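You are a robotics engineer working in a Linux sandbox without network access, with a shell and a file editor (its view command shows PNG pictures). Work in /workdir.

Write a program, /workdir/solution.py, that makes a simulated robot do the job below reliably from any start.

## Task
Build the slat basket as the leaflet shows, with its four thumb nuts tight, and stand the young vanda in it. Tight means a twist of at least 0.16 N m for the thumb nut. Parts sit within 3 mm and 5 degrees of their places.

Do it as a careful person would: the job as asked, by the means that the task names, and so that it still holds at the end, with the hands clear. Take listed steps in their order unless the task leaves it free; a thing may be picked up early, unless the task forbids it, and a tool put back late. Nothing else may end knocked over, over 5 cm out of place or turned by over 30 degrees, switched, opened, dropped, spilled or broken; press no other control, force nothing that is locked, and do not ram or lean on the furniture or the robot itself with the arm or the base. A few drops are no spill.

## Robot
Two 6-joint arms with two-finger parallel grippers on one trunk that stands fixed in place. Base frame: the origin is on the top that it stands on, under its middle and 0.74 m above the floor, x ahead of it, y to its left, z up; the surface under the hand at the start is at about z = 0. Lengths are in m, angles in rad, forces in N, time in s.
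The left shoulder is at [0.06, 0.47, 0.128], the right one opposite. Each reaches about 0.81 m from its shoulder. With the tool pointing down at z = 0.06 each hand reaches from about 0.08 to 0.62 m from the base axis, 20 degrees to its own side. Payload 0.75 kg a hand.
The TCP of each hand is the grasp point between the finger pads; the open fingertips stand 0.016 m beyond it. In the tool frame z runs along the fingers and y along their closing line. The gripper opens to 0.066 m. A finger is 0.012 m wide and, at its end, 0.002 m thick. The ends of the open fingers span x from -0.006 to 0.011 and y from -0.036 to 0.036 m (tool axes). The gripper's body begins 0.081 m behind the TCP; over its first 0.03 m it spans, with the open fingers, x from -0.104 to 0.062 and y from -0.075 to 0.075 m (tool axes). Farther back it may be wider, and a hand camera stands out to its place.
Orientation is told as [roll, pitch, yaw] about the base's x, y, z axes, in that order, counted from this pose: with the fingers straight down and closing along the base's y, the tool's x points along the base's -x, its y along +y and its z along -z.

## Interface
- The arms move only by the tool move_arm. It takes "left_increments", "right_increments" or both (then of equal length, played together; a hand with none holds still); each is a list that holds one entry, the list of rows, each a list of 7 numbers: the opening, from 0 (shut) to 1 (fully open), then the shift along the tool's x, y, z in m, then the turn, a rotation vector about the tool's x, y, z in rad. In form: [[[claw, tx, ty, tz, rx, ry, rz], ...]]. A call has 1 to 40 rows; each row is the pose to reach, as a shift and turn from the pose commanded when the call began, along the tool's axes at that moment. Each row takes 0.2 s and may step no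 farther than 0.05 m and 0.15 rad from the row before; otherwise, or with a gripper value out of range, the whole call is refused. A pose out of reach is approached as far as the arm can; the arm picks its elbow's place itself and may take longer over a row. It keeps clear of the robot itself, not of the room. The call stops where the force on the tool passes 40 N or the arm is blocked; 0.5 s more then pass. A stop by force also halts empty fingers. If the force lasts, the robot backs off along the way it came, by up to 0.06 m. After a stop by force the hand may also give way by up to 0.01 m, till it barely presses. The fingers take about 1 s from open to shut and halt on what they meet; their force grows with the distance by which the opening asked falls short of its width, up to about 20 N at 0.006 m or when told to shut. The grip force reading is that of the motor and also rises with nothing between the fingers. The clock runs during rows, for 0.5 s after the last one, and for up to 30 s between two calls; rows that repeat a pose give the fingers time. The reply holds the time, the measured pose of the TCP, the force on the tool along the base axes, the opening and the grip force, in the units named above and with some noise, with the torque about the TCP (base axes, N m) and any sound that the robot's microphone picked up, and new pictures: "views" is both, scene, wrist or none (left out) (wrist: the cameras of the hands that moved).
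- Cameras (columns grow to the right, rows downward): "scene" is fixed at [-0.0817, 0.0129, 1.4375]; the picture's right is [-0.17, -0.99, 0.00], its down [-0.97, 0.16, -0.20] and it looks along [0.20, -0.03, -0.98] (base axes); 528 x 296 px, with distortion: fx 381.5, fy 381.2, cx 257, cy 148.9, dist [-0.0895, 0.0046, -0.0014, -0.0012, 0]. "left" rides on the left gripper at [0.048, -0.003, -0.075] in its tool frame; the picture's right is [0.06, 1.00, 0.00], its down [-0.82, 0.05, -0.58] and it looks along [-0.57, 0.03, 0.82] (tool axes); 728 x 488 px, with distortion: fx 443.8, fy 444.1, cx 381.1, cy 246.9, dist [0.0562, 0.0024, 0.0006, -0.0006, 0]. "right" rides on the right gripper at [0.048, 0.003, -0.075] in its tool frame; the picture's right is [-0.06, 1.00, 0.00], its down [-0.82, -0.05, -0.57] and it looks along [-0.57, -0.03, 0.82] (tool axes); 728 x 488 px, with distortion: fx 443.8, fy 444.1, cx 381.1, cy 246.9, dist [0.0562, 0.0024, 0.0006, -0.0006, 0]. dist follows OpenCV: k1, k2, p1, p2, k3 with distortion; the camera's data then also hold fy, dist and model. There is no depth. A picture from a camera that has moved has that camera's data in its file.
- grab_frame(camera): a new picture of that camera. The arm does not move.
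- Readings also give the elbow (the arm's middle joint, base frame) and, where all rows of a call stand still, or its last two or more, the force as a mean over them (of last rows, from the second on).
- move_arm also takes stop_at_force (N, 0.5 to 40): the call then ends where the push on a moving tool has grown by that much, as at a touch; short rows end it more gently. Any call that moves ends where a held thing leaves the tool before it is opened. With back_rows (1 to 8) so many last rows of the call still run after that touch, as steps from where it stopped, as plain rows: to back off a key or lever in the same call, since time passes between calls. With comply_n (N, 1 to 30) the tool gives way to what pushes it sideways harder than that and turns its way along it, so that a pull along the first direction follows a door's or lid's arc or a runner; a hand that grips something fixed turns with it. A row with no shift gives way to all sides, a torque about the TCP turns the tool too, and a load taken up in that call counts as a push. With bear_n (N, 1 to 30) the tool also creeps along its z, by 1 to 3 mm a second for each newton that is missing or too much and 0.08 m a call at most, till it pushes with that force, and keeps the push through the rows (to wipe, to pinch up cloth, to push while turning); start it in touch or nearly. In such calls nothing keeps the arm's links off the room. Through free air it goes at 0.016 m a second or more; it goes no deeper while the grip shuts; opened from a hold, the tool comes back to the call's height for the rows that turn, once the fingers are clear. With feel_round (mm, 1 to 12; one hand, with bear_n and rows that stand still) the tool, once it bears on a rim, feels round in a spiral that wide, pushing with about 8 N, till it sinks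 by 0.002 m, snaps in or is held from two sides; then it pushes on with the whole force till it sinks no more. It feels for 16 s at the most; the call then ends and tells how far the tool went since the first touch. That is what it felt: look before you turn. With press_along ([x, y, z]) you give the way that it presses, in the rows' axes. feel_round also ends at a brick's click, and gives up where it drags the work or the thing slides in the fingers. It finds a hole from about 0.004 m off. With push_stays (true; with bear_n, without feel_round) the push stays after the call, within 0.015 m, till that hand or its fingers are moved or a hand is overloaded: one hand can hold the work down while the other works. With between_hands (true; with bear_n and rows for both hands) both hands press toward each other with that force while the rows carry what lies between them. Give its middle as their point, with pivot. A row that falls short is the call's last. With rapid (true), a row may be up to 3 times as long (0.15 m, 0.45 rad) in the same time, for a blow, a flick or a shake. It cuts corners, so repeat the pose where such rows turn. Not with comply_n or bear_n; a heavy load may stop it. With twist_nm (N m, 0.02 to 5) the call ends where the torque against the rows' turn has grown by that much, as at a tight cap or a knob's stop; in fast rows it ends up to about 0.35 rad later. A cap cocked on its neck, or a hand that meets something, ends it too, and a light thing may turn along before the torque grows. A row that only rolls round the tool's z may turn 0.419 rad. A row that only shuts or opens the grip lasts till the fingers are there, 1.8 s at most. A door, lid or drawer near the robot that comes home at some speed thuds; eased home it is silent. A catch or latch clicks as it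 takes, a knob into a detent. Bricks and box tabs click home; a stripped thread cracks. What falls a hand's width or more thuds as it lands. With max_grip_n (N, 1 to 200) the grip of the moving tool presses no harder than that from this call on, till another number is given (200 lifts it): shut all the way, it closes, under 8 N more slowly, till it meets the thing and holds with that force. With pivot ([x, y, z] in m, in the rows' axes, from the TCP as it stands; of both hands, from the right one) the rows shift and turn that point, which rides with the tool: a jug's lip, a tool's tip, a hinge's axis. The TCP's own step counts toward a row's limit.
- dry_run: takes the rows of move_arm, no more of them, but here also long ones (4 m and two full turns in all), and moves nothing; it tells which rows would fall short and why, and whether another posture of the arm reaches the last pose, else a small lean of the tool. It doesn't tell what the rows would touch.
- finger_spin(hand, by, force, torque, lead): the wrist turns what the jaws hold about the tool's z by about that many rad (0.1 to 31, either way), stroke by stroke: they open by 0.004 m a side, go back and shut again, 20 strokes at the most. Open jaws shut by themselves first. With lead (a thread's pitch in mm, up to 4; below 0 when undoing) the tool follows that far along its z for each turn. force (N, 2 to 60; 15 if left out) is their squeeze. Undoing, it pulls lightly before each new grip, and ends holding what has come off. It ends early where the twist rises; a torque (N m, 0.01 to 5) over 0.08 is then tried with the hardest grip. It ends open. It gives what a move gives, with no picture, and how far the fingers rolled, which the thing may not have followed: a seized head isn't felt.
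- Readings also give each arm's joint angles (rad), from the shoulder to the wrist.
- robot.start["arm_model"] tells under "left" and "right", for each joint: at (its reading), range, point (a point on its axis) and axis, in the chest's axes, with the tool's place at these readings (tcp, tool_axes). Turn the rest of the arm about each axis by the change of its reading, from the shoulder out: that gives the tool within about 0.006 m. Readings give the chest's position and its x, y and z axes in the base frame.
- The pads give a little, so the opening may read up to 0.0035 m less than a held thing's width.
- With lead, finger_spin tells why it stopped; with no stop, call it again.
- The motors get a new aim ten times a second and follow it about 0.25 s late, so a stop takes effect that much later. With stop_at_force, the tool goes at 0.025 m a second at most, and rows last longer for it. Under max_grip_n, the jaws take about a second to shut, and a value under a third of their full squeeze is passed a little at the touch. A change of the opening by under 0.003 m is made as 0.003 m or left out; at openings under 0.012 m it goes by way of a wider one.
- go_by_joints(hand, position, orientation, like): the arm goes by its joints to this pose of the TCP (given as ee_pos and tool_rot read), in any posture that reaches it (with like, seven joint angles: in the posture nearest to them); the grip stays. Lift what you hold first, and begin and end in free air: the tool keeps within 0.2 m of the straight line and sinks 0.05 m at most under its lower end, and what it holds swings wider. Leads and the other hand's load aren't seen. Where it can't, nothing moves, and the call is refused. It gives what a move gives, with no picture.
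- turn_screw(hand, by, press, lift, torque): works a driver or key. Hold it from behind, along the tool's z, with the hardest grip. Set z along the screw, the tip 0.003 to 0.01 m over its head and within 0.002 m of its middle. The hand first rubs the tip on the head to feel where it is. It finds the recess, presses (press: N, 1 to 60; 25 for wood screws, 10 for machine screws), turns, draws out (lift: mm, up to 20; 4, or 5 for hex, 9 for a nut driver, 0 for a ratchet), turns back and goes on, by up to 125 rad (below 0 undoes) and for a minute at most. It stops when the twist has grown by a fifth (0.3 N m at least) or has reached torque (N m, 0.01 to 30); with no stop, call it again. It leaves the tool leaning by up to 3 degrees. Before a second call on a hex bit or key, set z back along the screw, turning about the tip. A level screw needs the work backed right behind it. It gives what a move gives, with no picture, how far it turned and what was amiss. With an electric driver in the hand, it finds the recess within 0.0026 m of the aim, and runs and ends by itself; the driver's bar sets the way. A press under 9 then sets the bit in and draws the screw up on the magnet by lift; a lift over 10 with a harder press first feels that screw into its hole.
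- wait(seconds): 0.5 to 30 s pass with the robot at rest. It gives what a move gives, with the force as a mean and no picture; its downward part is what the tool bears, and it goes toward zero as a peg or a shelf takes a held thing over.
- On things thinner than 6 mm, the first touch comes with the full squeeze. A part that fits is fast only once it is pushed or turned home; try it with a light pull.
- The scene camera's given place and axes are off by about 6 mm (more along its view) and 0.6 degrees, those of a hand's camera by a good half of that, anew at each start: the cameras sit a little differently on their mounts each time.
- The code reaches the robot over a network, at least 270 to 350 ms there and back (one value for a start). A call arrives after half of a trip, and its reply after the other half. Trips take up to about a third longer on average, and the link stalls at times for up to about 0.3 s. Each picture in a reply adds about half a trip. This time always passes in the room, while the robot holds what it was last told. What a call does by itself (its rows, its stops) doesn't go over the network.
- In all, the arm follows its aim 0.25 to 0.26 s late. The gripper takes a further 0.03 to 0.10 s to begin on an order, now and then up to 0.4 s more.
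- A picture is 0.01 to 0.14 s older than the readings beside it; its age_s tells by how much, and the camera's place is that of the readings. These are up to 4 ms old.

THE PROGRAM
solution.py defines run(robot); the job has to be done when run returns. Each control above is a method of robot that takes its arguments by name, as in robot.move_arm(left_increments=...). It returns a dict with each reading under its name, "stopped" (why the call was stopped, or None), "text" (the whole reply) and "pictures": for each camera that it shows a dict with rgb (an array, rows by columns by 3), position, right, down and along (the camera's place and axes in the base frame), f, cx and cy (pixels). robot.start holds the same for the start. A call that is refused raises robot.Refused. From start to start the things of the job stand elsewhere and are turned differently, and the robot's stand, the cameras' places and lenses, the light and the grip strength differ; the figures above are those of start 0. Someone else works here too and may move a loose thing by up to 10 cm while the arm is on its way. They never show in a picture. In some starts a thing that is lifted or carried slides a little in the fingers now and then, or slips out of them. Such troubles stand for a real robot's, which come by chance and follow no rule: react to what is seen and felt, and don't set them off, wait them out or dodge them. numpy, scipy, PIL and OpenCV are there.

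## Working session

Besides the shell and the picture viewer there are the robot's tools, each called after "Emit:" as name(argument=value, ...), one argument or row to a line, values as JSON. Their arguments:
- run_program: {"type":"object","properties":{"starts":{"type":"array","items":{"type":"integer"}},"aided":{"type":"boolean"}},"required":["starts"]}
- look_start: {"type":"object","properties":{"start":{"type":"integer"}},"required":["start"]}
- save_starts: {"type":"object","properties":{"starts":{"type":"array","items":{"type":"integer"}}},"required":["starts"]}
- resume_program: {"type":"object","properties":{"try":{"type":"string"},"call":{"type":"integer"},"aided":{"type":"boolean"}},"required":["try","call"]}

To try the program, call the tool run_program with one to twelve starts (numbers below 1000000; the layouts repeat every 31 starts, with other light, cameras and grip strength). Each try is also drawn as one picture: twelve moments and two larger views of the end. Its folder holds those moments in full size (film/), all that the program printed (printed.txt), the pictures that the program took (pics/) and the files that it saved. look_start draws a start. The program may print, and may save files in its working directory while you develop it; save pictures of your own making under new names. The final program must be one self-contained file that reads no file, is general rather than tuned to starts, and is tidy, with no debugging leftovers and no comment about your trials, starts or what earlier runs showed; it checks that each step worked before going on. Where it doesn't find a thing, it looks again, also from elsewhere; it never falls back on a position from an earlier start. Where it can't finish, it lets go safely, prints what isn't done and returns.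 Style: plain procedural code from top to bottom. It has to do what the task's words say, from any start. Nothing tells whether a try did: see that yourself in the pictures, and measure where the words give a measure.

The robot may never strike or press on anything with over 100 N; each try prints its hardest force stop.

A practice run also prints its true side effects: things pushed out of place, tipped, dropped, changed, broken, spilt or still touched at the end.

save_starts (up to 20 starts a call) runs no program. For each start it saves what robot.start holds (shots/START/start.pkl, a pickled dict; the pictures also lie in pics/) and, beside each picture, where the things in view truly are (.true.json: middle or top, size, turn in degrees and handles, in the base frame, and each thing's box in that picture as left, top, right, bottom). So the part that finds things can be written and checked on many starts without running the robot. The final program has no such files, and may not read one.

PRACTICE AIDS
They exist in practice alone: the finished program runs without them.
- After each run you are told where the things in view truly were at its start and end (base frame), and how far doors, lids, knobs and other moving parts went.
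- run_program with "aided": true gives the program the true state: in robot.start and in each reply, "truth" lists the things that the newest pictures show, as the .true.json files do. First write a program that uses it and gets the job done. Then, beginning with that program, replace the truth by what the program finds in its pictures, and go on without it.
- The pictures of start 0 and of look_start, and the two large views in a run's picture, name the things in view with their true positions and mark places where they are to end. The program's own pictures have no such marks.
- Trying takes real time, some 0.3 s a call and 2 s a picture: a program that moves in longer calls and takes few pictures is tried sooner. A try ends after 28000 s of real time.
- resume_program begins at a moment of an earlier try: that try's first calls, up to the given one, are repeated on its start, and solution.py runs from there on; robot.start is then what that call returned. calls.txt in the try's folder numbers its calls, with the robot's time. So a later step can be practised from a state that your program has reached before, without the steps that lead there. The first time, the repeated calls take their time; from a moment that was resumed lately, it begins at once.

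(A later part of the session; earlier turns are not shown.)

```bash
cd /workdir; cat dev/m_look.py
```

```text
from m_find import *

# ---------------------------------------------------------------- looking about

KIT = {'pale': 8, 'dark': 4, 'strap': 2, 'nut': 4, 'vanda': 1}


def free_hand(job, arm):
    """Gets the other arm out of the way."""
    if not other_arm(job, arm).load:
        park(job, other_arm(job, arm))


def shown_points(job, arm, poses, points, farthest):
    cameras = poses @ camera_mount(arm.side, job.mean[ARM_SLOT[arm.side]])
    seen = carry(inverse(cameras), points)
    return in_sight(job.open_view[arm.side], project(arm.view, seen), 22) & (norm(seen) < farthest) & (seen[..., 2] > .05)


def look_at(job, arm, points, distance, weights=None, leans=(-.55, .1), unlike=(), least=.3, floor=0., haste=.05, bearing=None):
    """Takes a picture from where the open hand's camera shows most of the points; tells which those are."""
    weights, count = np.full(len(points), 1 / len(points)) if weights is None else weights, 900
    yaws = job.dice.uniform(-np.pi, np.pi, count) if bearing is None else bearing + np.pi * np.arange(count) + job.dice.uniform(-.3, .3, count)
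    poses = hand_pose(0., 0., 0., yaws, job.dice.uniform(*leans, count), job.dice.uniform(-.25, .25, count))
    ray = pixel_rays(arm.view, arm.view.centre * job.dice.uniform([.9, .4], [1.1, 1.1], (count, 2)))
    aim = np.einsum('nij,nj->ni', poses[:, :3, :3], carry(MOUNT[arm.side], distance * ray / norm(ray)[:, None]))
    near = weights * np.exp(-np.maximum(norm(points[:, :2] - SHOULDER[arm.side][:2]), .55) / .05)
    poses[:, :3, 3] = points[job.dice.choice(len(points), count, p=near / near.sum())] - aim
    q = joints_for(job, arm.side, poses)
    poses, q = poses[joint_room(q) > .1], q[joint_room(q) > .1]
    shown = shown_points(job, arm, poses, points, 1.4 * distance)
    alike = sum(np.exp(-norm(poses[:, :3, 0] - T[:3, 0]) ** 2) + np.exp(-norm((poses[:, :3, 3] - T[:3, 3]) / .12) ** 2) for T in unlike)
    score = shown @ weights - .4 * alike - haste * np.abs(q - arm.q) @ [2, 2, 2, 1, 1, 1]
    balls, solids = room_balls(job), hand_solids(FULL_OPEN)
    for k in np.argsort(-score):
        if shown[k] @ weights > least and clearance(job, arm.side, q[k], solids, balls, floor)[0] > TRAVEL_GAP:
            free_hand(job, arm)
            if travel(job, arm, q[k], True, floor, FULL_OPEN):
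                return shown[k]
    return None


def base_looks(job, arm, points, distance, count, bearing=None):
    """Pictures of the points from different sides, till that many show the base; gives those with their fits."""
    poses, views, fits = [], [], []
    while len(fits) < count and len(poses) < len(fits) + 3:
        if look_at(job, arm, points, distance, leans=(-.5, .3), unlike=poses, floor=ABOVE_ALL, bearing=bearing) is None:
            break
        poses, views = poses + [tool_pose(job, arm)], views + [arm.view]
        learn_mount(job, arm.view)
        job.grey[arm.side] = table_grey(job, views)
        hide_fingers(job, arm.view)
        fit = find_base(job, arm.view)
        log('base look', arm.side, *(fit and (fit.count, fit.support, (camera_of(job, arm.view) @ fit.T)[:3, 3] * 1000) or ()))  #D
        picture('base', overlay(arm.view, fit) if fit else arm.view.rgb)  #D
        fits += [(arm.view, fit)] * bool(fit)
    return fits


def meet_base(job):
    """Finds the base where both arms reach, gauges the arms on it and finds the leaflet.
    Till then the hands keep short of the room's back."""
    for arm in 2 * list(job.arms.values()):
        for view, fit in base_looks(job, arm, patch((.2, .51), (-.27, .28)), .48, 1, 0.):
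            job.things = []
            job.base = add_thing(job, 'base', camera_of(job, view) @ fit.T)
            job.room = shift(x=-.1) @ base_frame(job)
            left, right = [base_looks(job, each, carry(pose_of(job, job.base), BASE[0][::9, :3]), .38, 3) for each in job.arms.values()]
            if left and right:
                prior = job.cover.copy()
                for _ in range(3):
                    job.cover = prior.copy()
                    for seen, found in left + right:
                        learn(job, seen, [(job.base, facing_like(job, seen, job.base, found))])
                log('base', job.mean[job.base.slot] * 1000, *[np.degrees(job.mean[ARM_SLOT[s]][:6]) for s in SIDES])  #D
                meet_leaflet(job, [view] + [seen for seen, _ in left + right])
                return True
    return False


def meet_leaflet(job, views):
    for arm in 2 * list(job.arms.values()):
        job.leaflet, clearness = find_leaflet(job, views)
        if clearness > .5:
            break
        if look_at(job, arm, carry(base_frame(job), patch((.1, .3), (-.27, .28))), .48, floor=ABOVE_ALL, bearing=0.) is not None:
            views.append(arm.view)
    job.room = base_frame(job)
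    job.leaflet_balls = leaflet_balls(job.room @ shift(*job.leaflet))


def missing(job):
    """The kinds of which fewer have been found than the job still needs."""
    return [kind for kind, count in KIT.items() if sum(thing.kind == kind for thing in job.things) + sum(sort == kind for sort, _ in job.placed) < count]


def survey(job, rounds=3):
    """Looks over the whole table, and again from elsewhere while something is missing."""
    cells, views = table_cells(job), []
    need = np.ones(len(cells))
    for again in range(rounds):
        for arm in sorted(job.arms.values(), key=lambda arm: arm.parked):
            own = norm(cells[:, :2] - SHOULDER[arm.side][:2]) < norm(cells[:, :2] - SHOULDER[other_arm(job, arm).side][:2]) + .05
            for _ in range(8):
                shown = look_at(job, arm, cells, .44, (need + 1e-6) * own / 100, least=.14, floor=ABOVE_ALL, haste=.012)
                if shown is None:
                    break
                need[shown] *= .12
                views.append(arm.view)
                note_things(job, arm.view)
                if again and not missing(job):
                    return True
        for kind in missing(job):
            if kind == 'vanda':
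                meet_vanda(job, views)
            elif job.surveyed and views:
                meet_stray(job, views, kind)
        log('survey', len(views), [(kind, [thing.seen for thing in job.things if thing.kind == kind]) for kind in KIT])  #D
        job.surveyed = True
        if not missing(job):
            return True
        need = np.sqrt(need)
    return False


def look_round(job, place, radius=.13):
    """Pictures of the table round a place, from several sides, till nothing is missing."""
    cells, arm, poses, views = table_cells(job), nearest_arm(job, place), [], []
    cells = cells[norm(cells[:, :2] - place) < radius]
    weights = np.exp(-(norm(cells[:, :2] - place) / radius) ** 2)
    while len(views) < 3 and len(cells) and missing(job):
        shown = look_at(job, arm, cells, .33, weights / weights.sum(), unlike=poses, least=.15, floor=ABOVE_ALL * ('vanda' in missing(job)))
        if shown is None:
            break
        weights[shown] *= .4
        poses, views = poses + [tool_pose(job, arm)], views + [arm.view]
        note_things(job, arm.view)
    log('look round', place * 1000, len(views), missing(job))  #D
    return views


def nearest_arm(job, place):
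    return min(job.arms.values(), key=lambda arm: norm(SHOULDER[arm.side][:2] - place[:2]))


def gauge_vanda(job, T, floor=0.):
    """The vanda's pose from close pictures round T, two of them slanting under its leaves; None if it isn't there."""
    arm, poses, views = nearest_arm(job, T[:3, 3]), [], []
    for bearing in (yaw_of(T) - .85, yaw_of(T) + .85, None, None, None):
        leans, points = (-.4, .3) if bearing is None else (.25, .6), carry(T, BALLS['vanda'][:, :3])
        if len(views) < 3 and look_at(job, arm, points, .28, leans=leans, unlike=poses, least=.6, floor=floor, haste=.02, bearing=bearing) is not None:
            poses, views = poses + [tool_pose(job, arm)], views + [arm.view]
            if inside_basket(job, T):
                locate_basket(job, arm.view, [(VANDA_BOXES, inverse(camera_of(job, arm.view)) @ T)], .001)
    T, green = fit_vanda(job, views, T, .012)
    if green < .6 * len(views):
        others = [fit_vanda(job, views, T, .03, True), find_vanda(job, views)]
        T, green = max((T, green + .1 * len(views)), *others, key=lambda fit: fit[1])
    T = centre_stem(job, views, T)
    log('gauge vanda', len(views), green, T[:3, 3] * 1000, np.degrees(yaw_of(T)), T[:3, 2] * 100)  #D
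    for k, view in enumerate(views):  #D
        picture(f'vanda{k}', spots_on(view, carry(inverse(camera_of(job, view)) @ T, VANDA)))  #D
    return T if len(views) > 1 and green > .5 * len(views) else None


def spots_on(view, points):  #D
    im = view.rgb.copy()  #D
    for p in project(view, points):  #D
        cv2.circle(im, (int(p[0] * 16), int(p[1] * 16)), 24, (0, 255, 255), -1, cv2.LINE_AA, 4)  #D
    return im  #D


def meet_vanda(job, views):
    """Enters the vanda, if these pictures show it, or if it stands in the basket where it was last."""
    inside = 'vanda' in job.last_place and inside_basket(job, shift(*job.last_place['vanda']))
    T = gauge_vanda(job, pose_of(job, job.base) @ shift(z=FLOOR_TOP), ABOVE_ALL) if inside else None
    if T is None and views:
        T, green = find_vanda(job, views)
        T = gauge_vanda(job, T, ABOVE_ALL) if green > .5 else None
    if T is not None:
        job.things = [thing for thing in job.things if thing is job.base or thing.seen > 2 or norm((pose_of(job, thing) - T)[:2, 3]) > .07]
        add_thing(job, 'vanda', T, stray=True)


def locate_basket(job, view, screens=(), doubt=.004):
    """Fits the basket as built so far, searching about as far as doubt; tells how well the picture agrees, None if it shows too little."""
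    T, _, _, spread = expected(job, *camera_motion(job, view), job.base)
    spread = 4 * spread + body_spread(doubt, doubt, .0003, .002, .002, 7 * doubt)
    fit = search_fit(view, basket_shape(job), T, spread, int(3000 * doubt), .9 if screens else .72, screens, .04)
    log('basket fit', *(fit and (fit.count, fit.support, pose_twist(inverse(T) @ fit.T) * 1000) or ()))  #D
    if not fit or fit.count < 100:
        return None
    if fit.support > .62:
        picture('basket', overlay(view, fit))  #D
        learn(job, view, [(job.base, facing_like(job, view, job.base, fit))])
    return fit.support


def overlay(view, fit):  #D
    im, px = view.rgb.copy(), project(view, carry(fit.T, fit.points))  #D
    for p, m in zip(px, fit.matched):  #D
        cv2.circle(im, (int(p[0] * 16), int(p[1] * 16)), 20, (0, 255, 255) if m else (255, 0, 255), -1, cv2.LINE_AA, 4)  #D
    return im  #D


def base_may_have_moved(job, by):
    job.cover[job.base.slot, job.base.slot] += np.diag([by, by, 8 * by]) ** 2
    job.base_known = False


def check_basket(job, arm, focus=None, unlike=()):
    """Looks at the basket till it has been fitted."""
    poses = list(unlike)
    for doubt in (.004, .012, .03, .06):
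        points = carry(pose_of(job, job.base), BASE[0][::12, :3] if focus is None else np.vstack([BASE[0][::24, :3], focus]))
        if look_at(job, arm, points, .27 + 2 * doubt, unlike=poses, leans=(-.55, .2), haste=.12) is None:
            break
        poses.append(tool_pose(job, arm))
        job.base_known = (locate_basket(job, arm.view, doubt=doubt) or 0) > .62
        if job.base_known:
            return True
    return False
```

```bash
cd /workdir; grep -n "def \|^[A-Z_]* = " dev/m_find.py; sed -n '/^def centre_stem/,/^def [a-z_]*(/p' dev/m_find.py; cat tmp/x3.py; cat tmp/ed.py
```

```text
8:def top_pixels(view, camera, z):
17:def table_grey(job, views):
26:def on_table(job, points, margin):
34:def patch(x_range, y_range):
39:def table_cells(job):
46:def holes_in(view, camera):
66:def colour_kind(job, view, T, points):
79:BAR_MIDDLE = np.c_[np.r_[-.07, -.068, np.linspace(-.052, -.032, 8), np.linspace(.032, .052, 8), .068, .07], np.zeros(20)]
80:NUT_FACE = .007 * np.c_[np.cos(np.arange(12) * np.pi / 6), np.sin(np.arange(12) * np.pi / 6)]
81:FACES = {'pale': (BAR_MIDDLE, SLAT_TALL, ('pale',)), 'dark': (BAR_MIDDLE, SLAT_TALL, ('dark',)),
85:def looks_like(job, view, T, kind):
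90:def bar_from_hole(view, camera, hole, z):
105:def body_spread(*sizes):
109:def convincing(job, view, fit, kind):
114:def candidates(job, view, holes):
132:def spine(T, kind):
136:def overlap(A, kind, B, sort):
140:def best_matches(image, pattern, count=4):
152:def base_pattern(x, y):
157:def base_guesses(job, view):
165:def search_fit(view, shape, start, spread, tries, enough=.85, screens=(), favour=0.):
178:def find_base(job, view):
186:def facing_like(job, view, thing, fit):
194:def inside_basket(job, T):
198:def basket_shape(job):
203:def note_things(job, view):
241:def loose_parts(job):
245:def base_frame(job):
249:def find_leaflet(job, views):
266:def green_of(job, view):
271:def green_votes(job, views, points):
283:def vanda_score(job, views, poses):
293:def fit_vanda(job, views, start, reach=.005, tilting=False):
307:def centre_stem(job, views, T):
327:def find_vanda(job, views):
342:HALF_SECTION = {'pale': (.008, .007), 'dark': (.008, .007), 'strap': (.008, .00125), 'nut': (.0105, .006)}    # half width, half height
345:def odd_cells(job, views):
359:def fit_stray(job, view, kind, starts, spread, tries):
370:def grounded(job, view, fit, kind):
378:def meet_stray(job, views, kind):
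def centre_stem(job, views, T):
    """Shifts the vanda till its stem is midway between the stem's two edges in the slanting pictures that show both;
    also tells whether those fix its place in every direction."""
    ways, misses, offsets = [[.1, 0], [0, .1]], [0., 0.], np.arange(-64, 65) * .00025
    axis, wide = carry(T, STEM - [0, 0, .007]), round(STEM_WIDTH / .00025)
    for view in views:
        sight = axis[10] - camera_of(job, view)[:3, 3]
        aside = np.cross([0, 0, 1], sight)
        pixels = project(view, carry(inverse(camera_of(job, view)), axis[:, None] + offsets[:, None] * aside / norm(aside)))
        reddening = np.gradient(sample(view.lab, pixels)[..., 1], axis=1) * in_sight(view, pixels)
        pairs = np.tanh(np.maximum(np.minimum(-reddening[:, :-wide], reddening[:, wide:]), 0) / 1.5).mean(0)
        log('   stem view', round(float(norm(aside) / norm(sight)), 2), round(float(pairs.max()), 2), (offsets[np.argmax(pairs)] + STEM_WIDTH / 2) * 1000)  #D
        if pairs.max() > .3 and norm(aside) > .35 * norm(sight):
            ways.append(aside[:2] / norm(aside))
            misses.append(offsets[np.argmax(pairs)] + STEM_WIDTH / 2)
    move, _, _, strengths = np.linalg.lstsq(np.array(ways), np.array(misses), rcond=None)
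    log('stem', np.round(np.degrees(np.arctan2(*np.transpose(ways)[::-1]))[2:]), np.array(misses[2:]) * 1000, strengths.min())  #D
    return shift(*move) @ T, strengths.min() > .55


def find_vanda(job, views):
import sys; sys.path.insert(0,'/workdir/tmp')
from x1 import *
m_find.log=lambda *a: print('   ',*[np.round(x,2) if isinstance(x,(np.ndarray,float)) else x for x in a])
for s,job,V,true in pickle.load(open('/workdir/tmp/vset.pkl','rb')):
    V=[v for v in V if v.support>.6]
    T,g=fit_vanda(job,V,shift(z=.028)@turn(2,yaw_of(true)),.012); T2,sure=centre_stem(job,V,T)
    print(s,'coarse',((T-true)[:2,3]*1000).round(1),'fine',((T2-true)[:2,3]*1000).round(1),sure,'yaw',np.degrees(wrap(yaw_of(T)-yaw_of(true),np.pi)).round(1))
job,allv=pickle.load(open('/workdir/tmp/v157.pkl','rb'))
for V in allv:
    T,g=fit_vanda(job,V,shift(z=.028),.012); T2,sure=centre_stem(job,V,T); print((T[:2,3]*1000).round(1),(T2[:2,3]*1000).round(1),sure)
def sub(f,a,b):
    s=open(f).read(); assert s.count(a)==1,(f,a,s.count(a)); open(f,'w').write(s.replace(a,b))
def between(f,a,b,new):
    s=open(f).read(); i=s.index(a); j=s.index(b,i) if b else len(s); open(f,'w').write(s[:i]+new+s[j:])
F,L,P,N,J,M,R,PL,E,SH=['/workdir/dev/m_%s.py'%n for n in 'find look part nut job move rods plan est shape'.split()]
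```

```bash
cd /workdir; cat dev/m_job.py
```

```text
from m_nut import *

# ---------------------------------------------------------------- the job

LAYERS = ('dark', 'pale', 'pale', 'dark', 'pale', 'pale', 'strap')
PATIENCE = 6000        # no part is fetched after this many seconds


def layer_seats(layer):
    """The two seats of a layer in the base's frame; the layers cross each other."""
    across = layer % 2 == 0 and LAYERS[layer] != 'strap'
    return [turn(2, np.pi / 2 * across) @ shift(0, y, min(SLAT_TALL * (layer + 1), STACK_TOP)) for y in (-PITCH, PITCH)]


STEPS = ([(kind, seat) for layer, kind in enumerate(LAYERS) for seat in layer_seats(layer)] + [('nut', seat) for seat in NUT_SEATS]
         + [('vanda', shift(z=FLOOR_TOP))])
TASKS = {'pale': 'pale slats to thread on', 'dark': 'dark slats to thread on', 'strap': 'straps to thread on',
         'nut': 'thumb nuts to screw tight', 'vanda': 'vanda to stand in the basket'}
SETTERS = {'pale': set_bar, 'dark': set_bar, 'strap': set_bar, 'nut': set_nut, 'vanda': set_vanda}


def begin(robot):
    job = Record(robot=robot, arms={side: new_arm(side) for side in SIDES}, things=[], placed=[], grey={}, last_place={},
                 base=None, room=shift(x=.15), leaflet_balls=np.zeros((0, 4)),
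                 surveyed=False, base_known=True, stuck=False, vanda_tries=0, dice=np.random.default_rng(1))
    job.names = 0  #D
    job.mean, job.cover = new_belief()
    take_readings(job, robot.start)
    for arm in job.arms.values():
        arm.command = arm.q + arm.sag
        follow(job, arm, [arm.q + [0, -.17, 0, 0, .17, 0], park_joints(arm.side) + [0, -.03, 0, 0, .03, 0]], free=False, look=True)
        fix_command(job, arm, park_joints(arm.side))
        arm.parked = True
    job.open_view = {side: arm.view for side, arm in job.arms.items()}
    return job


def empty_hands(job):
    return all([put_aside(job, arm) for arm in job.arms.values()])


def last_seat(thing):
    return [seat for kind, seat in STEPS if kind == thing.kind][-1]


def within_reach(job, thing, skip, gap):
    return any(np.isfinite(taking_costs(job, arm, pose_of(job, thing), thing.kind, moving_grips(job, thing)[0], skip, gap)).any() for arm in job.arms.values())


def make_way(job, things):
    """Moves off a part that keeps the hands from one of the things; false if there is none."""
    for thing in things:
        for other in sorted(job.things, key=lambda other: other.kind != 'vanda'):
            if not among(other, [thing, job.base]) and not within_reach(job, thing, [thing], .002) and within_reach(job, thing, [thing, other], .002):
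                if move_part(job, [other], last_seat(other), job, [thing, job.base]):
                    return True
    return False


def fetch(job, kind, seat):
    """Gets a part of this kind into a hand that can bring it to its seat; gives the plan for that."""
    dead_ends = 0
    for _ in range(12):
        if not empty_hands(job) or job.clock > PATIENCE:
            return None
        if kind in missing(job):
            search(job, kind)
        plan, things = plan_part(job, kind, seat), [thing for thing in job.things if thing.kind == kind]
        if plan:
            log('PLAN', kind, len(job.placed), plan.arm.side, plan.thing.name, plan.cost, 'grip', plan.grip[:3, 3] * 1000, 'axis', plan.grip[:3, 2] * 100, 'drop', plan.drop * 1000)  #D
            if take(job, plan):
                return plan
        elif not move_part(job, things, seat, job) and not make_way(job, things):
            dead_ends += 1
            if dead_ends > 2:
                break
            for thing in things:
                drop_thing(job, thing)
    return None


def clear_corners(job):
    """Moves the parts that the growing basket would shut in to free places."""
    later = Record(**{**vars(job), 'placed': STEPS[:12]})
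    for thing in loose_parts(job):
        grips, extra = grips_for(thing.kind, False)
        costs = [taking_costs(later, arm, pose_of(job, thing), thing.kind, grips, loose_parts(job), .006) + extra for arm in job.arms.values()]
        if among(thing, job.things) and not thing.tries and np.min(costs) > 7 and empty_hands(job):
            log('cornered', thing.kind, thing.name, pose_of(job, thing)[:2, 3] * 1000)  #D
            move_part(job, [thing], last_seat(thing), later)
            later.things = job.things


def next_step(job):
    """Of the lowest open seats, one that a part can be brought to directly."""
    steps = [(kind, seat) for kind, seat in STEPS if not is_taken(job, seat)]
    level = [step for step in steps if step[1][2, 3] == steps[0][1][2, 3]]
    return next((step for step in level if len(level) > 1 and plan_part(job, *step)), level[0])


def set_part(job, kind, seat):
    if kind == 'vanda':
        for thing in [thing for thing in job.things if thing.kind == kind]:
            T = gauge_vanda(job, pose_of(job, thing))
            if T is None:
                drop_thing(job, thing)
            else:
                put_thing(job, thing, T)
    for _ in range(7):
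        if not empty_hands(job):
            break
        if not job.base_known and not any(check_basket(job, arm) for arm in sorted(job.arms.values(), key=lambda arm: arm.parked)):
            break
        plan = fetch(job, kind, seat)
        if plan and SETTERS[kind](job, plan):
            job.placed.append((kind, seat))
            return True
        if plan is None or job.stuck:
            break
    return False


def build(job):
    while len(job.placed) < len(STEPS):
        checkpoint(job, f'p{len(job.placed)}')  #D
        if len(job.placed) >= STOP[0]:  #D
            return  #D
        if len(job.placed) in (0, 2, 4, 6):
            clear_corners(job)
        if len(job.placed) in (12, 14, 15, 16, 17):
            slide_basket(job, .2 if len(job.placed) == 12 else .08)
        if not set_part(job, *next_step(job)):
            return
    checkpoint(job, f'p{len(job.placed)}')  #D


STOP = [99]  #D


def report(job):
    left = [kind for kind, seat in STEPS if not is_taken(job, seat)]
    if not job.surveyed:
        print('The base of the basket was not found.')
    for kind in dict.fromkeys(left):
        print(f'Not done: {left.count(kind)} of {KIT[kind]} {TASKS[kind]}.')
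    if not left:
        print('The basket is built, its nuts are tight and the vanda stands in it.')


def run(robot):
    job = begin(robot)
    if meet_base(job):
        survey(job)
        build(job)
    for arm in job.arms.values():
        put_aside(job, arm)
        park(job, arm)
    report(job)
```

```bash
cd /workdir; sed -n 60,420p dev/m_find.py; cat tmp/x1.py
```

```text
        window = np.s_[max(rows[k] - 3, 0):rows[k] + 4, max(columns[k] - 3, 0):columns[k] + 4]
        weight = np.maximum(depth[window] - .3 * depth[rows[k], columns[k]], 0)
        found.append((pixels[window] * weight[..., None]).sum((0, 1)) / weight.sum())
    return np.reshape(found, (-1, 2))


def colour_kind(job, view, T, points):
    """The colour at these points of a body: that of pale wood or brass, of dark wood, or none. Wood is short of blue even in glare."""
    pixels = project(view, carry(T, points))
    pixels = pixels[in_sight(view, pixels, 1)]
    if len(pixels) < 4:
        return None
    colour = np.median(sample(view.rgb, pixels), 0)
    red, green, blue = colour / job.grey[view.side] + .02
    if colour[2] > 240 or blue / red + blue / green > 1.89:
        return 'plain'
    return 'pale' if green - blue > .4 * (red - blue) else 'dark'


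BAR_MIDDLE = np.c_[np.r_[-.07, -.068, np.linspace(-.052, -.032, 8), np.linspace(.032, .052, 8), .068, .07], np.zeros(20)]
NUT_FACE = .007 * np.c_[np.cos(np.arange(12) * np.pi / 6), np.sin(np.arange(12) * np.pi / 6)]
FACES = {'pale': (BAR_MIDDLE, SLAT_TALL, ('pale',)), 'dark': (BAR_MIDDLE, SLAT_TALL, ('dark',)),
         'strap': (BAR_MIDDLE, STRAP_TALL, ('plain',)), 'nut': (NUT_FACE, NUT_TALL, ('plain', 'pale'))}


def looks_like(job, view, T, kind):
    points, z, colours = FACES[kind]
    return colour_kind(job, view, T, np.c_[points, np.full(len(points), z)]) in colours


def bar_from_hole(view, camera, hole, z):
    """The pose of the bar with this hole at one end whose long edges show best."""
    spot = on_plane(camera, pixel_rays(view, hole), z)
    poses = flat_pose(spot[0], spot[1], np.radians(np.arange(0, 360, 1.))) @ shift(x=PITCH)
    along = np.linspace(-.072, .072, 30)
    lines = [np.c_[along, np.full(30, sign * y), np.full(30, z)] for sign in (-1, 1) for y in (.006, .01)]
    lines += [np.c_[np.full(30, x), along / 14, np.full(30, z)] for x in (-.073, -.078)]
    pixels = project(view, carry(inverse(camera) @ poses, np.vstack(lines)))
    colour, seen = sample(view.lab, pixels).reshape(360, 3, 2, 30, 3), in_sight(view, pixels).reshape(360, 3, 2, 30).all(2)
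    contrast = np.sqrt(norm(colour[:, :, 0] - colour[:, :, 1])) * seen
    inner = np.sqrt(norm(colour[:, 0, 0] - colour[:, 1, 0])) * seen[:, 0] * seen[:, 1]
    score = ((contrast.sum(2) / (seen.sum(2) + 3)) @ [1, 1, .5] - inner.sum(1) / (seen[:, 0].sum(1) + 3)) * (seen[:, :2].sum((1, 2)) > 14)
    return poses[np.argmax(score)]


def body_spread(*sizes):
    return np.diag(sizes) ** 2.


def convincing(job, view, fit, kind):
    share, support = {'nut': (.6, .85), 'strap': (.3, .6)}.get(kind, (.22, .68))
    return bool(fit) and fit.support > support and fit.count > share * len(SHAPES[kind][0]) and looks_like(job, view, fit.T, kind)


def candidates(job, view, holes):
    """Slats, straps and nuts that fit the picture round these holes, best first."""
    camera, found = camera_of(job, view), []
    for hole in holes:
        spot = on_plane(camera, pixel_rays(view, hole), NUT_TALL)
        colour = colour_kind(job, view, inverse(camera), spot + np.c_[.8 * NUT_FACE, np.zeros(12)])
        for kind in [kind for kind, face in FACES.items() if colour in face[2]]:
            T = flat_pose(spot[0], spot[1], 0) if kind == 'nut' else bar_from_hole(view, camera, hole, FACES[kind][1])
            fit = fit_edges(view, SHAPES[kind], inverse(camera) @ T, body_spread(.002, .002, .002, .01, .01, .03), reach=5)
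            if convincing(job, view, fit, kind) and abs((camera @ fit.T)[2, 3]) < .008:
                found.append((kind, fit))
    kept = []
    for kind, fit in sorted(found, key=lambda item: -item[1].support * item[1].count):
        if not any(overlap(camera @ fit.T, kind, camera @ other.T, sort) for sort, other in kept):
            kept.append((kind, fit))
    return kept


def spine(T, kind):
    return carry(T, np.c_[np.linspace(-.065, .065, 14) * (kind != 'nut'), np.zeros((14, 2))])[:, :2]


def overlap(A, kind, B, sort):
    return norm(spine(A, kind)[:, None] - spine(B, sort)).min() < .013


def best_matches(image, pattern, count=4):
    """The poses at which a pattern, a function of the distances along and across, best matches a top view with 3 mm cells."""
    grid, yaws = np.dstack([*np.mgrid[-38:39, -38:39] * .003, np.zeros((77, 77))]), np.radians(np.arange(-90, 90, 4))
    kernels = [pattern(*np.abs(np.moveaxis(carry(turn(2, -yaw), grid), -1, 0))[:2]) for yaw in yaws]
    scores, poses = np.array([cv2.filter2D(np.float32(image), -1, np.float32(kernel)) for kernel in kernels]), []
    for _ in range(count):
        k, row, column = np.unravel_index(np.argmax(scores), scores.shape)
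        poses.append(flat_pose(*(TABLE_CORNER + np.array([row, column]) * .003 + .001), yaws[k]))
        scores[np.abs(wrap(yaws - yaws[k], np.pi)) < .3, max(row - 8, 0):row + 9, max(column - 8, 0):column + 9] = -1e9
    return poses


def base_pattern(x, y):
    wood = ((x < .075) & (np.abs(y - PITCH) < .009)) | ((x < .037) & (y < .075))
    return np.where(wood, 1 + 2. * (x > .04), -.8 * ((x < .088) & (y < .088)))


def base_guesses(job, view):
    """The likeliest poses of the bare base, by matching its outline in a top view of the picture."""
    pixels = top_pixels(view, camera_of(job, view), .02)[1::3, 1::3]
    red, green, blue = np.moveaxis(sample(view.rgb, pixels) / job.grey[view.side], -1, 0)
    wooden = np.clip((red - blue) / (red + .02) / .15 - 1.3, -1, 1)
    return best_matches(np.where(green - blue > .35 * (red - blue), wooden, -1) * in_sight(view, pixels), base_pattern)


def search_fit(view, shape, start, spread, tries, enough=.85, screens=(), favour=0.):
    """The best of several fits begun at poses scattered round start; the one begun at start itself is favoured."""
    best, score, scatter = None, 0., np.random.default_rng(0).multivariate_normal(np.zeros(6), spread, tries)
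    for k in range(tries):
        fit = fit_edges(view, shape, start @ twist_pose(scatter[k] * (k > 0)), spread, screens, 16)
        fit = fit and fit_edges(view, shape, fit.T, spread, screens, 6)
        if fit and fit.support > score:
            best, score = fit, fit.support + favour * (k == 0)
        if best and best.support > enough:
            break
    return best


def find_base(job, view):
    for T in base_guesses(job, view)[:2]:
        fit = search_fit(view, BASE, inverse(camera_of(job, view)) @ T, body_spread(.004, .004, .012, .04, .04, .04), 25)
        if fit and fit.count > 300 and fit.support > .75:
            return fit
    return None


def facing_like(job, view, thing, fit):
    """The fit, turned about the vertical as far as the thing's symmetry allows, to match the thing's known yaw."""
    angle = yaw_of(pose_of(job, thing)) - yaw_of(camera_of(job, view) @ fit.T)
    spin = turn(2, angle if thing.kind == 'nut' else angle - wrap(angle, np.pi))
    A = adjoint(inverse(spin))
    return Record(**{**vars(fit), 'T': fit.T @ spin, 'offset': A @ fit.offset, 'cover': A @ fit.cover @ A.T})


def inside_basket(job, T):
    return np.abs((inverse(pose_of(job, job.base)) @ T)[:2, 3]).max() < .072


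def basket_shape(job):
    """The base with what has been put on it; these parts have some play and count less."""
    return joined([BASE] + [moved_shape(SHAPES[kind], seat, 2) for kind, seat in job.placed if kind != 'vanda'])


def note_things(job, view):
    """Enters the loose parts that the picture shows, and counts against those that it should show and doesn't."""
    (camera, motion), sightings, absent = camera_motion(job, view), [], []
    eye, screens = camera[:3, 3], [(basket_shape(job)[1], inverse(camera) @ pose_of(job, job.base))]
    for thing in loose_parts(job):
        T, _, _, spread = expected(job, camera, motion, thing)
        line = np.c_[spine(pose_of(job, thing), thing.kind), np.full(14, .01)]
        shown = in_sight(view, project(view, carry(inverse(camera), line)), 12) & (norm(line - eye) < 1.8 * eye[2])
        shown[shown] = ~blocked_sight(job, eye, line[shown], [thing])
        if shown.mean() > .4:
            fit = fit_edges(view, SHAPES[thing.kind], T, 4 * spread + body_spread(.001, .001, .0005, .005, .005, .01), screens, reach=7)
            if convincing(job, view, fit, thing.kind) and (thing.kind == 'nut' or fit.matched[np.abs(fit.points[:, 0]) > .056].sum() > 14):
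                sightings.append((thing, fit))
            elif shown.all():
                absent.append(thing)
    holes = holes_in(view, camera)
    spots = on_plane(camera, pixel_rays(view, holes), .012)
    known = np.vstack([np.full((1, 2), 9.)] + [spine(camera @ fit.T, thing.kind) for thing, fit in sightings])
    fresh = (norm(spots[:, None, :2] - known).min(1) > .014) & ~blocked_sight(job, eye, spots, loose_parts(job))
    for kind, fit in candidates(job, view, holes[fresh]):
        T = camera @ fit.T
        if on_table(job, spine(T, kind), 0.).all() and not inside_basket(job, T) and not any(overlap(T, kind, camera @ other.T, thing.kind) for thing, other in sightings):
            same = [thing for thing in job.things if thing.kind == kind and norm((pose_of(job, thing) - T)[:2, 3]) < .016]
            if same or not any(thing.seen > 2 and overlap(pose_of(job, thing), thing.kind, T, kind) and not thing.missed for thing in loose_parts(job)):
                thing = same[0] if same else add_thing(job, kind, T)
                sightings.append((thing, facing_like(job, view, thing, fit)))
    learn(job, view, sightings)
    found = [thing for thing, _ in sightings]
    for thing in loose_parts(job):
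        if not among(thing, found):
            thing.missed += among(thing, absent)
            covered = any(overlap(pose_of(job, thing), thing.kind, pose_of(job, other), other.kind) for other in found if other.kind != 'nut')
            if thing.missed > (thing.seen > 1) or covered:
                log('forget', thing.kind, thing.name, thing.seen, covered, pose_of(job, thing)[:2, 3] * 1000)  #D
                drop_thing(job, thing)
    return found


def loose_parts(job):
    return [thing for thing in job.things if thing.kind in FACES and not thing.stray]


def base_frame(job):
    return shift(*job.mean[job.base.slot][:2])


def find_leaflet(job, views):
    """The middle of the leaflet's lower edge, counted from the base: there the table gives way to a bright sheet; and how clear that is."""
    x, y = np.mgrid[.1:.3:.003, -.39:.39:.003]
    rise, count = 0, 0
    for view in views:
        pixels = project(view, carry(inverse(camera_of(job, view)) @ base_frame(job), np.dstack([x, y, 0 * x])))
        light, seen = np.log(sample(view.lab[..., 0], pixels) + 5), in_sight(view, pixels)
        rise, count = rise + (seen[4:] & seen[:-4]) * (np.clip(light[4:] - light[:-4], 0, .1) / .05 - 1), count + (seen[4:] & seen[:-4])
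    inside = np.abs(np.arange(-85, 86)[None] * .003) < LEAFLET_HALF_WIDTH
    score = cv2.filter2D(np.float32(rise / (count + .3)), -1, np.float32(2 * inside - 1) / inside.size) * (np.abs(y[0]) < .13)
    row, column = np.unravel_index(np.argmax(score), score.shape)
    log('leaflet', x[row + 2, 0] * 1000, y[0, column] * 1000, score.max(), np.sort(score.max(1))[-8], len(views))  #D
    return np.array([x[row + 2, 0], y[0, column]]), score.max()


# ---------------------------------------------------------------- finding the vanda by its green

def green_of(job, view):
    red, green, blue = np.moveaxis(cv2.GaussianBlur(view.rgb / job.grey[view.side], (0, 0), 1), -1, 0)
    return cv2.GaussianBlur(np.clip((green - np.maximum(red, blue)) / (green + .06) / .08 - 1.5, -1, 1).astype(np.float32), (0, 0), 2.8)


def green_votes(job, views, points):
    """For each point, how green the pictures are there, summed over those that show it."""
    votes = np.zeros(points.shape[:-1])
    for view in views:
        if not hasattr(view, 'green'):
            view.green = green_of(job, view)
        seen = carry(inverse(camera_of(job, view)), points)
        pixels = project(view, seen)
        votes += sample(view.green, pixels) * (in_sight(view, pixels) & (seen[..., 2] > .05))
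    return votes


def vanda_score(job, views, poses):
    """How green the pictures are on the stem and the leaves' ribs.
    Lying, the leaves show edge on: then the stem counts most, and that it ends at the roots."""
    whole = green_votes(job, views, carry(poses, VANDA)).mean(1)
    if poses[0, 2, 2] > .6:
        return whole
    votes = green_votes(job, views, carry(poses, np.linspace([0, 0, .03], [0, 0, .17], 29)))
    return .8 * votes[:, 6:].mean(1) - .3 * np.maximum(votes[:, :5] + len(views) / 2, 0).mean(1) + .4 * np.minimum(whole, .1)


def fit_vanda(job, views, start, reach=.005, tilting=False):
    """Slides and turns the vanda from start till it lies on green; gives the pose and how green that is."""
    fits = []
    for T in both_ways(start):
        for spread in np.geomspace(reach, .0003, 9 + 9 * tilting):
            x, y, swing, spin, a, b = job.dice.normal(0, spread, (6, 160)) * (np.arange(160) > 0)
            middle, tilt = shift(*carry(T, STEM)[-1]), shift(z=.028) @ turn(0, 8 * a * tilting) @ turn(1, 8 * b * tilting) @ shift(z=-.028)
            poses = middle @ flat_pose(x, y, 8 * swing) @ inverse(middle) @ T @ turn(2, 15 * spin * (T[2, 2] > .6)) @ tilt
            score = vanda_score(job, views, poses)
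            T = poses[np.argmax(score)]
        fits.append((T, score.max()))
    return max(fits, key=lambda fit: fit[1])


def centre_stem(job, views, T):
    """Shifts the vanda till its stem is midway between the stem's two edges in the slanting pictures that show both;
    also tells whether those fix its place in every direction."""
    ways, misses, offsets = [[.1, 0], [0, .1]], [0., 0.], np.arange(-64, 65) * .00025
    axis, wide = carry(T, STEM - [0, 0, .007]), round(STEM_WIDTH / .00025)
    for view in views:
        sight = axis[10] - camera_of(job, view)[:3, 3]
        aside = np.cross([0, 0, 1], sight)
        pixels = project(view, carry(inverse(camera_of(job, view)), axis[:, None] + offsets[:, None] * aside / norm(aside)))
        reddening = np.gradient(sample(view.lab, pixels)[..., 1], axis=1) * in_sight(view, pixels)
        pairs = np.tanh(np.maximum(np.minimum(-reddening[:, :-wide], reddening[:, wide:]), 0) / 1.5).mean(0)
        log('   stem view', round(float(norm(aside) / norm(sight)), 2), round(float(pairs.max()), 2), (offsets[np.argmax(pairs)] + STEM_WIDTH / 2) * 1000)  #D
        if pairs.max() > .3 and norm(aside) > .35 * norm(sight):
            ways.append(aside[:2] / norm(aside))
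            misses.append(offsets[np.argmax(pairs)] + STEM_WIDTH / 2)
    move, _, _, strengths = np.linalg.lstsq(np.array(ways), np.array(misses), rcond=None)
    log('stem', np.round(np.degrees(np.arctan2(*np.transpose(ways)[::-1]))[2:]), np.array(misses[2:]) * 1000, strengths.min())  #D
    return shift(*move) @ T, strengths.min() > .55


def find_vanda(job, views):
    """The likeliest pose of the vanda on the table and how green that is; once it has been handled it may lie."""
    x, y = np.mgrid[-.1:.7:.005, -.66:.66:.005]
    low, yaws = green_votes(job, views, np.dstack([x, y, .02 + 0 * x])), np.radians(np.arange(0, 360, 4))
    stem = np.mean([green_votes(job, views, np.dstack([x, y, z + 0 * x])) for z in np.linspace(.062, .13, 6)], 0)
    foot, crown = np.argmax(stem - .3 * np.maximum(low, 0)), np.argmax(cv2.GaussianBlur(np.maximum(low, 0), (0, 0), 4))
    standing = flat_pose(x.flat[foot], y.flat[foot], yaws)
    fallen = shift(x=np.arange(-.17, -.07, .01), z=.0316) @ turn(1, 1.71) @ turn(2, np.pi / 2)
    lying = flat_pose(x.flat[crown], y.flat[crown], yaws)[:, None] @ fallen
    tries = [(standing, .005)] + [(lying.reshape(-1, 4, 4), .012)] * ('vanda' in job.last_place)
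    return max([fit_vanda(job, views, poses[np.argmax(vanda_score(job, views, poses))], reach) for poses, reach in tries], key=lambda fit: fit[1])


# ---------------------------------------------------------------- finding a part that has fallen on its side or on another

HALF_SECTION = {'pale': (.008, .007), 'dark': (.008, .007), 'strap': (.008, .00125), 'nut': (.0105, .006)}    # half width, half height


def odd_cells(job, views):
    """A top view of how much the pictures differ from the bare table, where nothing known stands."""
    odd, count = 0, 0
    for view in views:
        pixels = top_pixels(view, camera_of(job, view), .008)[1::3, 1::3]
        rgb, seen = sample(view.rgb, pixels), in_sight(view, pixels)
        odd, count = odd + seen * np.clip(norm(np.log((rgb + 12.) / (cv2.medianBlur(rgb, 21) + 12.))) / .2 - .5, 0, 1), count + seen
    free, balls, cells = np.zeros(odd.shape, np.uint8), room_balls(job), table_cells(job)
    for value, discs in ((1, np.c_[cells, np.full(len(cells), .04)]), (0, balls[balls[:, 2] < .04])):
        for x, y, _, radius in (discs - [*TABLE_CORNER, 0, -.003]) / .003:
            cv2.circle(free, (round(y), round(x)), round(radius), value, -1)
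    return free * odd / (count + .3)


def fit_stray(job, view, kind, starts, spread, tries):
    """The best fit of a part in any posture near these poses; None unless it is convincing."""
    back, middle = inverse(camera_of(job, view)), np.c_[.6 * FACES[kind][0], np.full(len(FACES[kind][0]), HALF_SECTION[kind][1])]
    screens = [(basket_shape(job)[1], back @ pose_of(job, job.base))]
    fits = filter(None, [search_fit(view, STRAY_SHAPES[kind], back @ T, spread, tries, screens=screens) for T in starts])
    fits = [fit for fit in fits if fit.count > .2 * len(STRAY_SHAPES[kind][0]) and colour_kind(job, view, fit.T, middle) in FACES[kind][2]]
    fit = max(fits, key=lambda fit: fit.support * fit.count ** .2, default=None)
    log('   stray fit', *(fit and (fit.count, fit.support, (inverse(back) @ fit.T)[:3, 3] * 1000, (inverse(back) @ fit.T)[:3, 2] * 100) or ()))  #D
    return fit if fit and fit.support > (.72 if kind == 'nut' else .62) else None


def grounded(job, view, fit, kind):
    """The fitted pose; one that nearly touches the table is slid along the line of sight till it does."""
    camera = camera_of(job, view)
    T = camera @ fit.T
    low, sight = carry(T, STRAY_SHAPES[kind][0][:, :3])[:, 2].min(), carry(T, fit.points).mean(0) - camera[:3, 3]
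    return shift(*-sight * low / sight[2] * (low < .0105)) @ T


def meet_stray(job, views, kind):
    """Enters a part that these pictures show lying on its side or propped on another."""
    wide, tall = HALF_SECTION[kind]
    length, found = .01 if kind == 'nut' else .075, []
    lies = np.array([shift(z=wide) @ turn(0, -np.pi / 2 - .11 * (kind == 'strap')) @ shift(z=-tall), shift(z=.007)])
    odd = odd_cells(job, views)
    for guess in best_matches(odd, lambda x, y: 1.3 * ((x < length) & (y < .007)) - .3 * ((x < length + .012) & (y < .024))):
        line = np.c_[spine(guess, kind), np.full(14, .008)]
        seen = [carry(inverse(camera_of(job, view)), line) for view in views]
        shown = [in_sight(view, project(view, points)).mean() - norm(points).mean() for view, points in zip(views, seen)]
        for view in [views[k] for k in np.argsort(shown)[-2:]]:
            fit = fit_stray(job, view, kind, (both_ways(guess)[:, None] @ lies).reshape(-1, 4, 4), body_spread(.004, .003, .003, .08, .05, .05), 6)
            found += [(fit.support, grounded(job, view, fit, kind))] if fit else []
    found = [(support, T) for support, T in found if not any(thing.kind == kind and norm((pose_of(job, thing) - T)[:3, 3]) < .012 for thing in job.things)]
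    if found:
        add_thing(job, kind, max(found, key=lambda item: item[0])[1], stray=True)
import sys,json,glob,os,pickle; sys.path.insert(0,'/workdir/dev')
from m_job import *
import m_find,m_look,m_est
from sheet import sheet
FULL=Record(placed=STEPS[:18]); SHAPE=basket_shape(FULL)
def load(run,n,base,vanda=True):
    f=glob.glob(f'/workdir/runs/{run}/pics/{n:03d}_*.png')[0]; d=json.load(open(f[:-3]+'json')); d['rgb']=cv2.imread(f)[...,::-1].copy()
    v=plain_view(d); v.side=os.path.basename(f)[4:-4]; v.n=n
    v.masked=finger_mask(v,MOUNT[v.side],.066)
    C=np.eye(4); C[:3,:3]=np.transpose([d['right'],d['down'],d['along']]); C[:3,3]=d['position']
    best=None
    for k in range(3):
        rs=np.random.default_rng(k)
        for _ in range(40):
            T=twist_pose(np.r_[rs.normal(0,.004,3),rs.normal(0,.035,3)])@(inverse(C)@base) if not hasattr(load,'fix') or _>3 else load.fix@inverse(C)@base
            fit=fit_edges(v,SHAPE,T,body_spread(.01,.01,.01,.04,.04,.04),[(VANDA_BOXES,T@shift(z=.028))],20)
            fit=fit and fit_edges(v,SHAPE,fit.T,body_spread(.004,.004,.004,.02,.02,.02),[(VANDA_BOXES,fit.T@shift(z=.028))],8)
            if fit and fit.count>100 and (not best or fit.support>best.support): best=fit
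            if best and best.support>.8: break
        if best and best.support>.72: break
    v.camera=inverse(best.T); v.support=best.support
    if best.support>.72: load.fix=best.T@inverse(inverse(C)@base)
    return v
m_find.camera_of=lambda job,v:v.camera
m_find.log=lambda *a: print('   ',*[np.round(x,1) if isinstance(x,np.ndarray) else x for x in a])
def jobfor(V):
    g={s:np.median(np.vstack([v.rgb[~v.masked][::50] for v in V]),0) for s in SIDES}
    return Record(grey=g,dice=np.random.default_rng(0))
if __name__=='__main__':
    run='036_start157'; base=flat_pose(.3465,-.0012,np.radians(1.5)); ims=[];lab=[]; allv=[]
    g=cv2.imread(glob.glob(f'/workdir/runs/{run}/pics/888_*.png')[0])[...,::-1][300:400,300:420].reshape(-1,3); 
    job=Record(grey={s:np.median(g,0) for s in SIDES},dice=np.random.default_rng(0)); print(job.grey)
    for S in ((886,887,888),(901,902,903),(917,918,919),(932,933,934)):
        V=[load(run,n,base) for n in S]; print(S,[round(v.support,2) for v in V]); allv.append(V)
        for yaw in (0,np.pi):
            T,gr=fit_vanda(job,V,shift(z=.028)@turn(2,yaw),.012); print('  fit',(T[:2,3]*1000).round(1),np.degrees(yaw_of(T)).round(1),round(gr,2))
        T=centre_stem(job,V,T); print('  stem',(T[:2,3]*1000).round(1))
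    for v in V: ims.append(spots_on(v,carry(inverse(v.camera)@T,VANDA))[0:380,170:600])
    for v in V: ims.append(spots_on(v,carry(inverse(v.camera)@flat_pose(.0039,-.004,np.radians(-1.5),.028),VANDA))[0:380,170:600])
    sheet(ims,3,scale=1.4)
    pickle.dump((job,allv),open('/workdir/tmp/v157.pkl','wb'))
```

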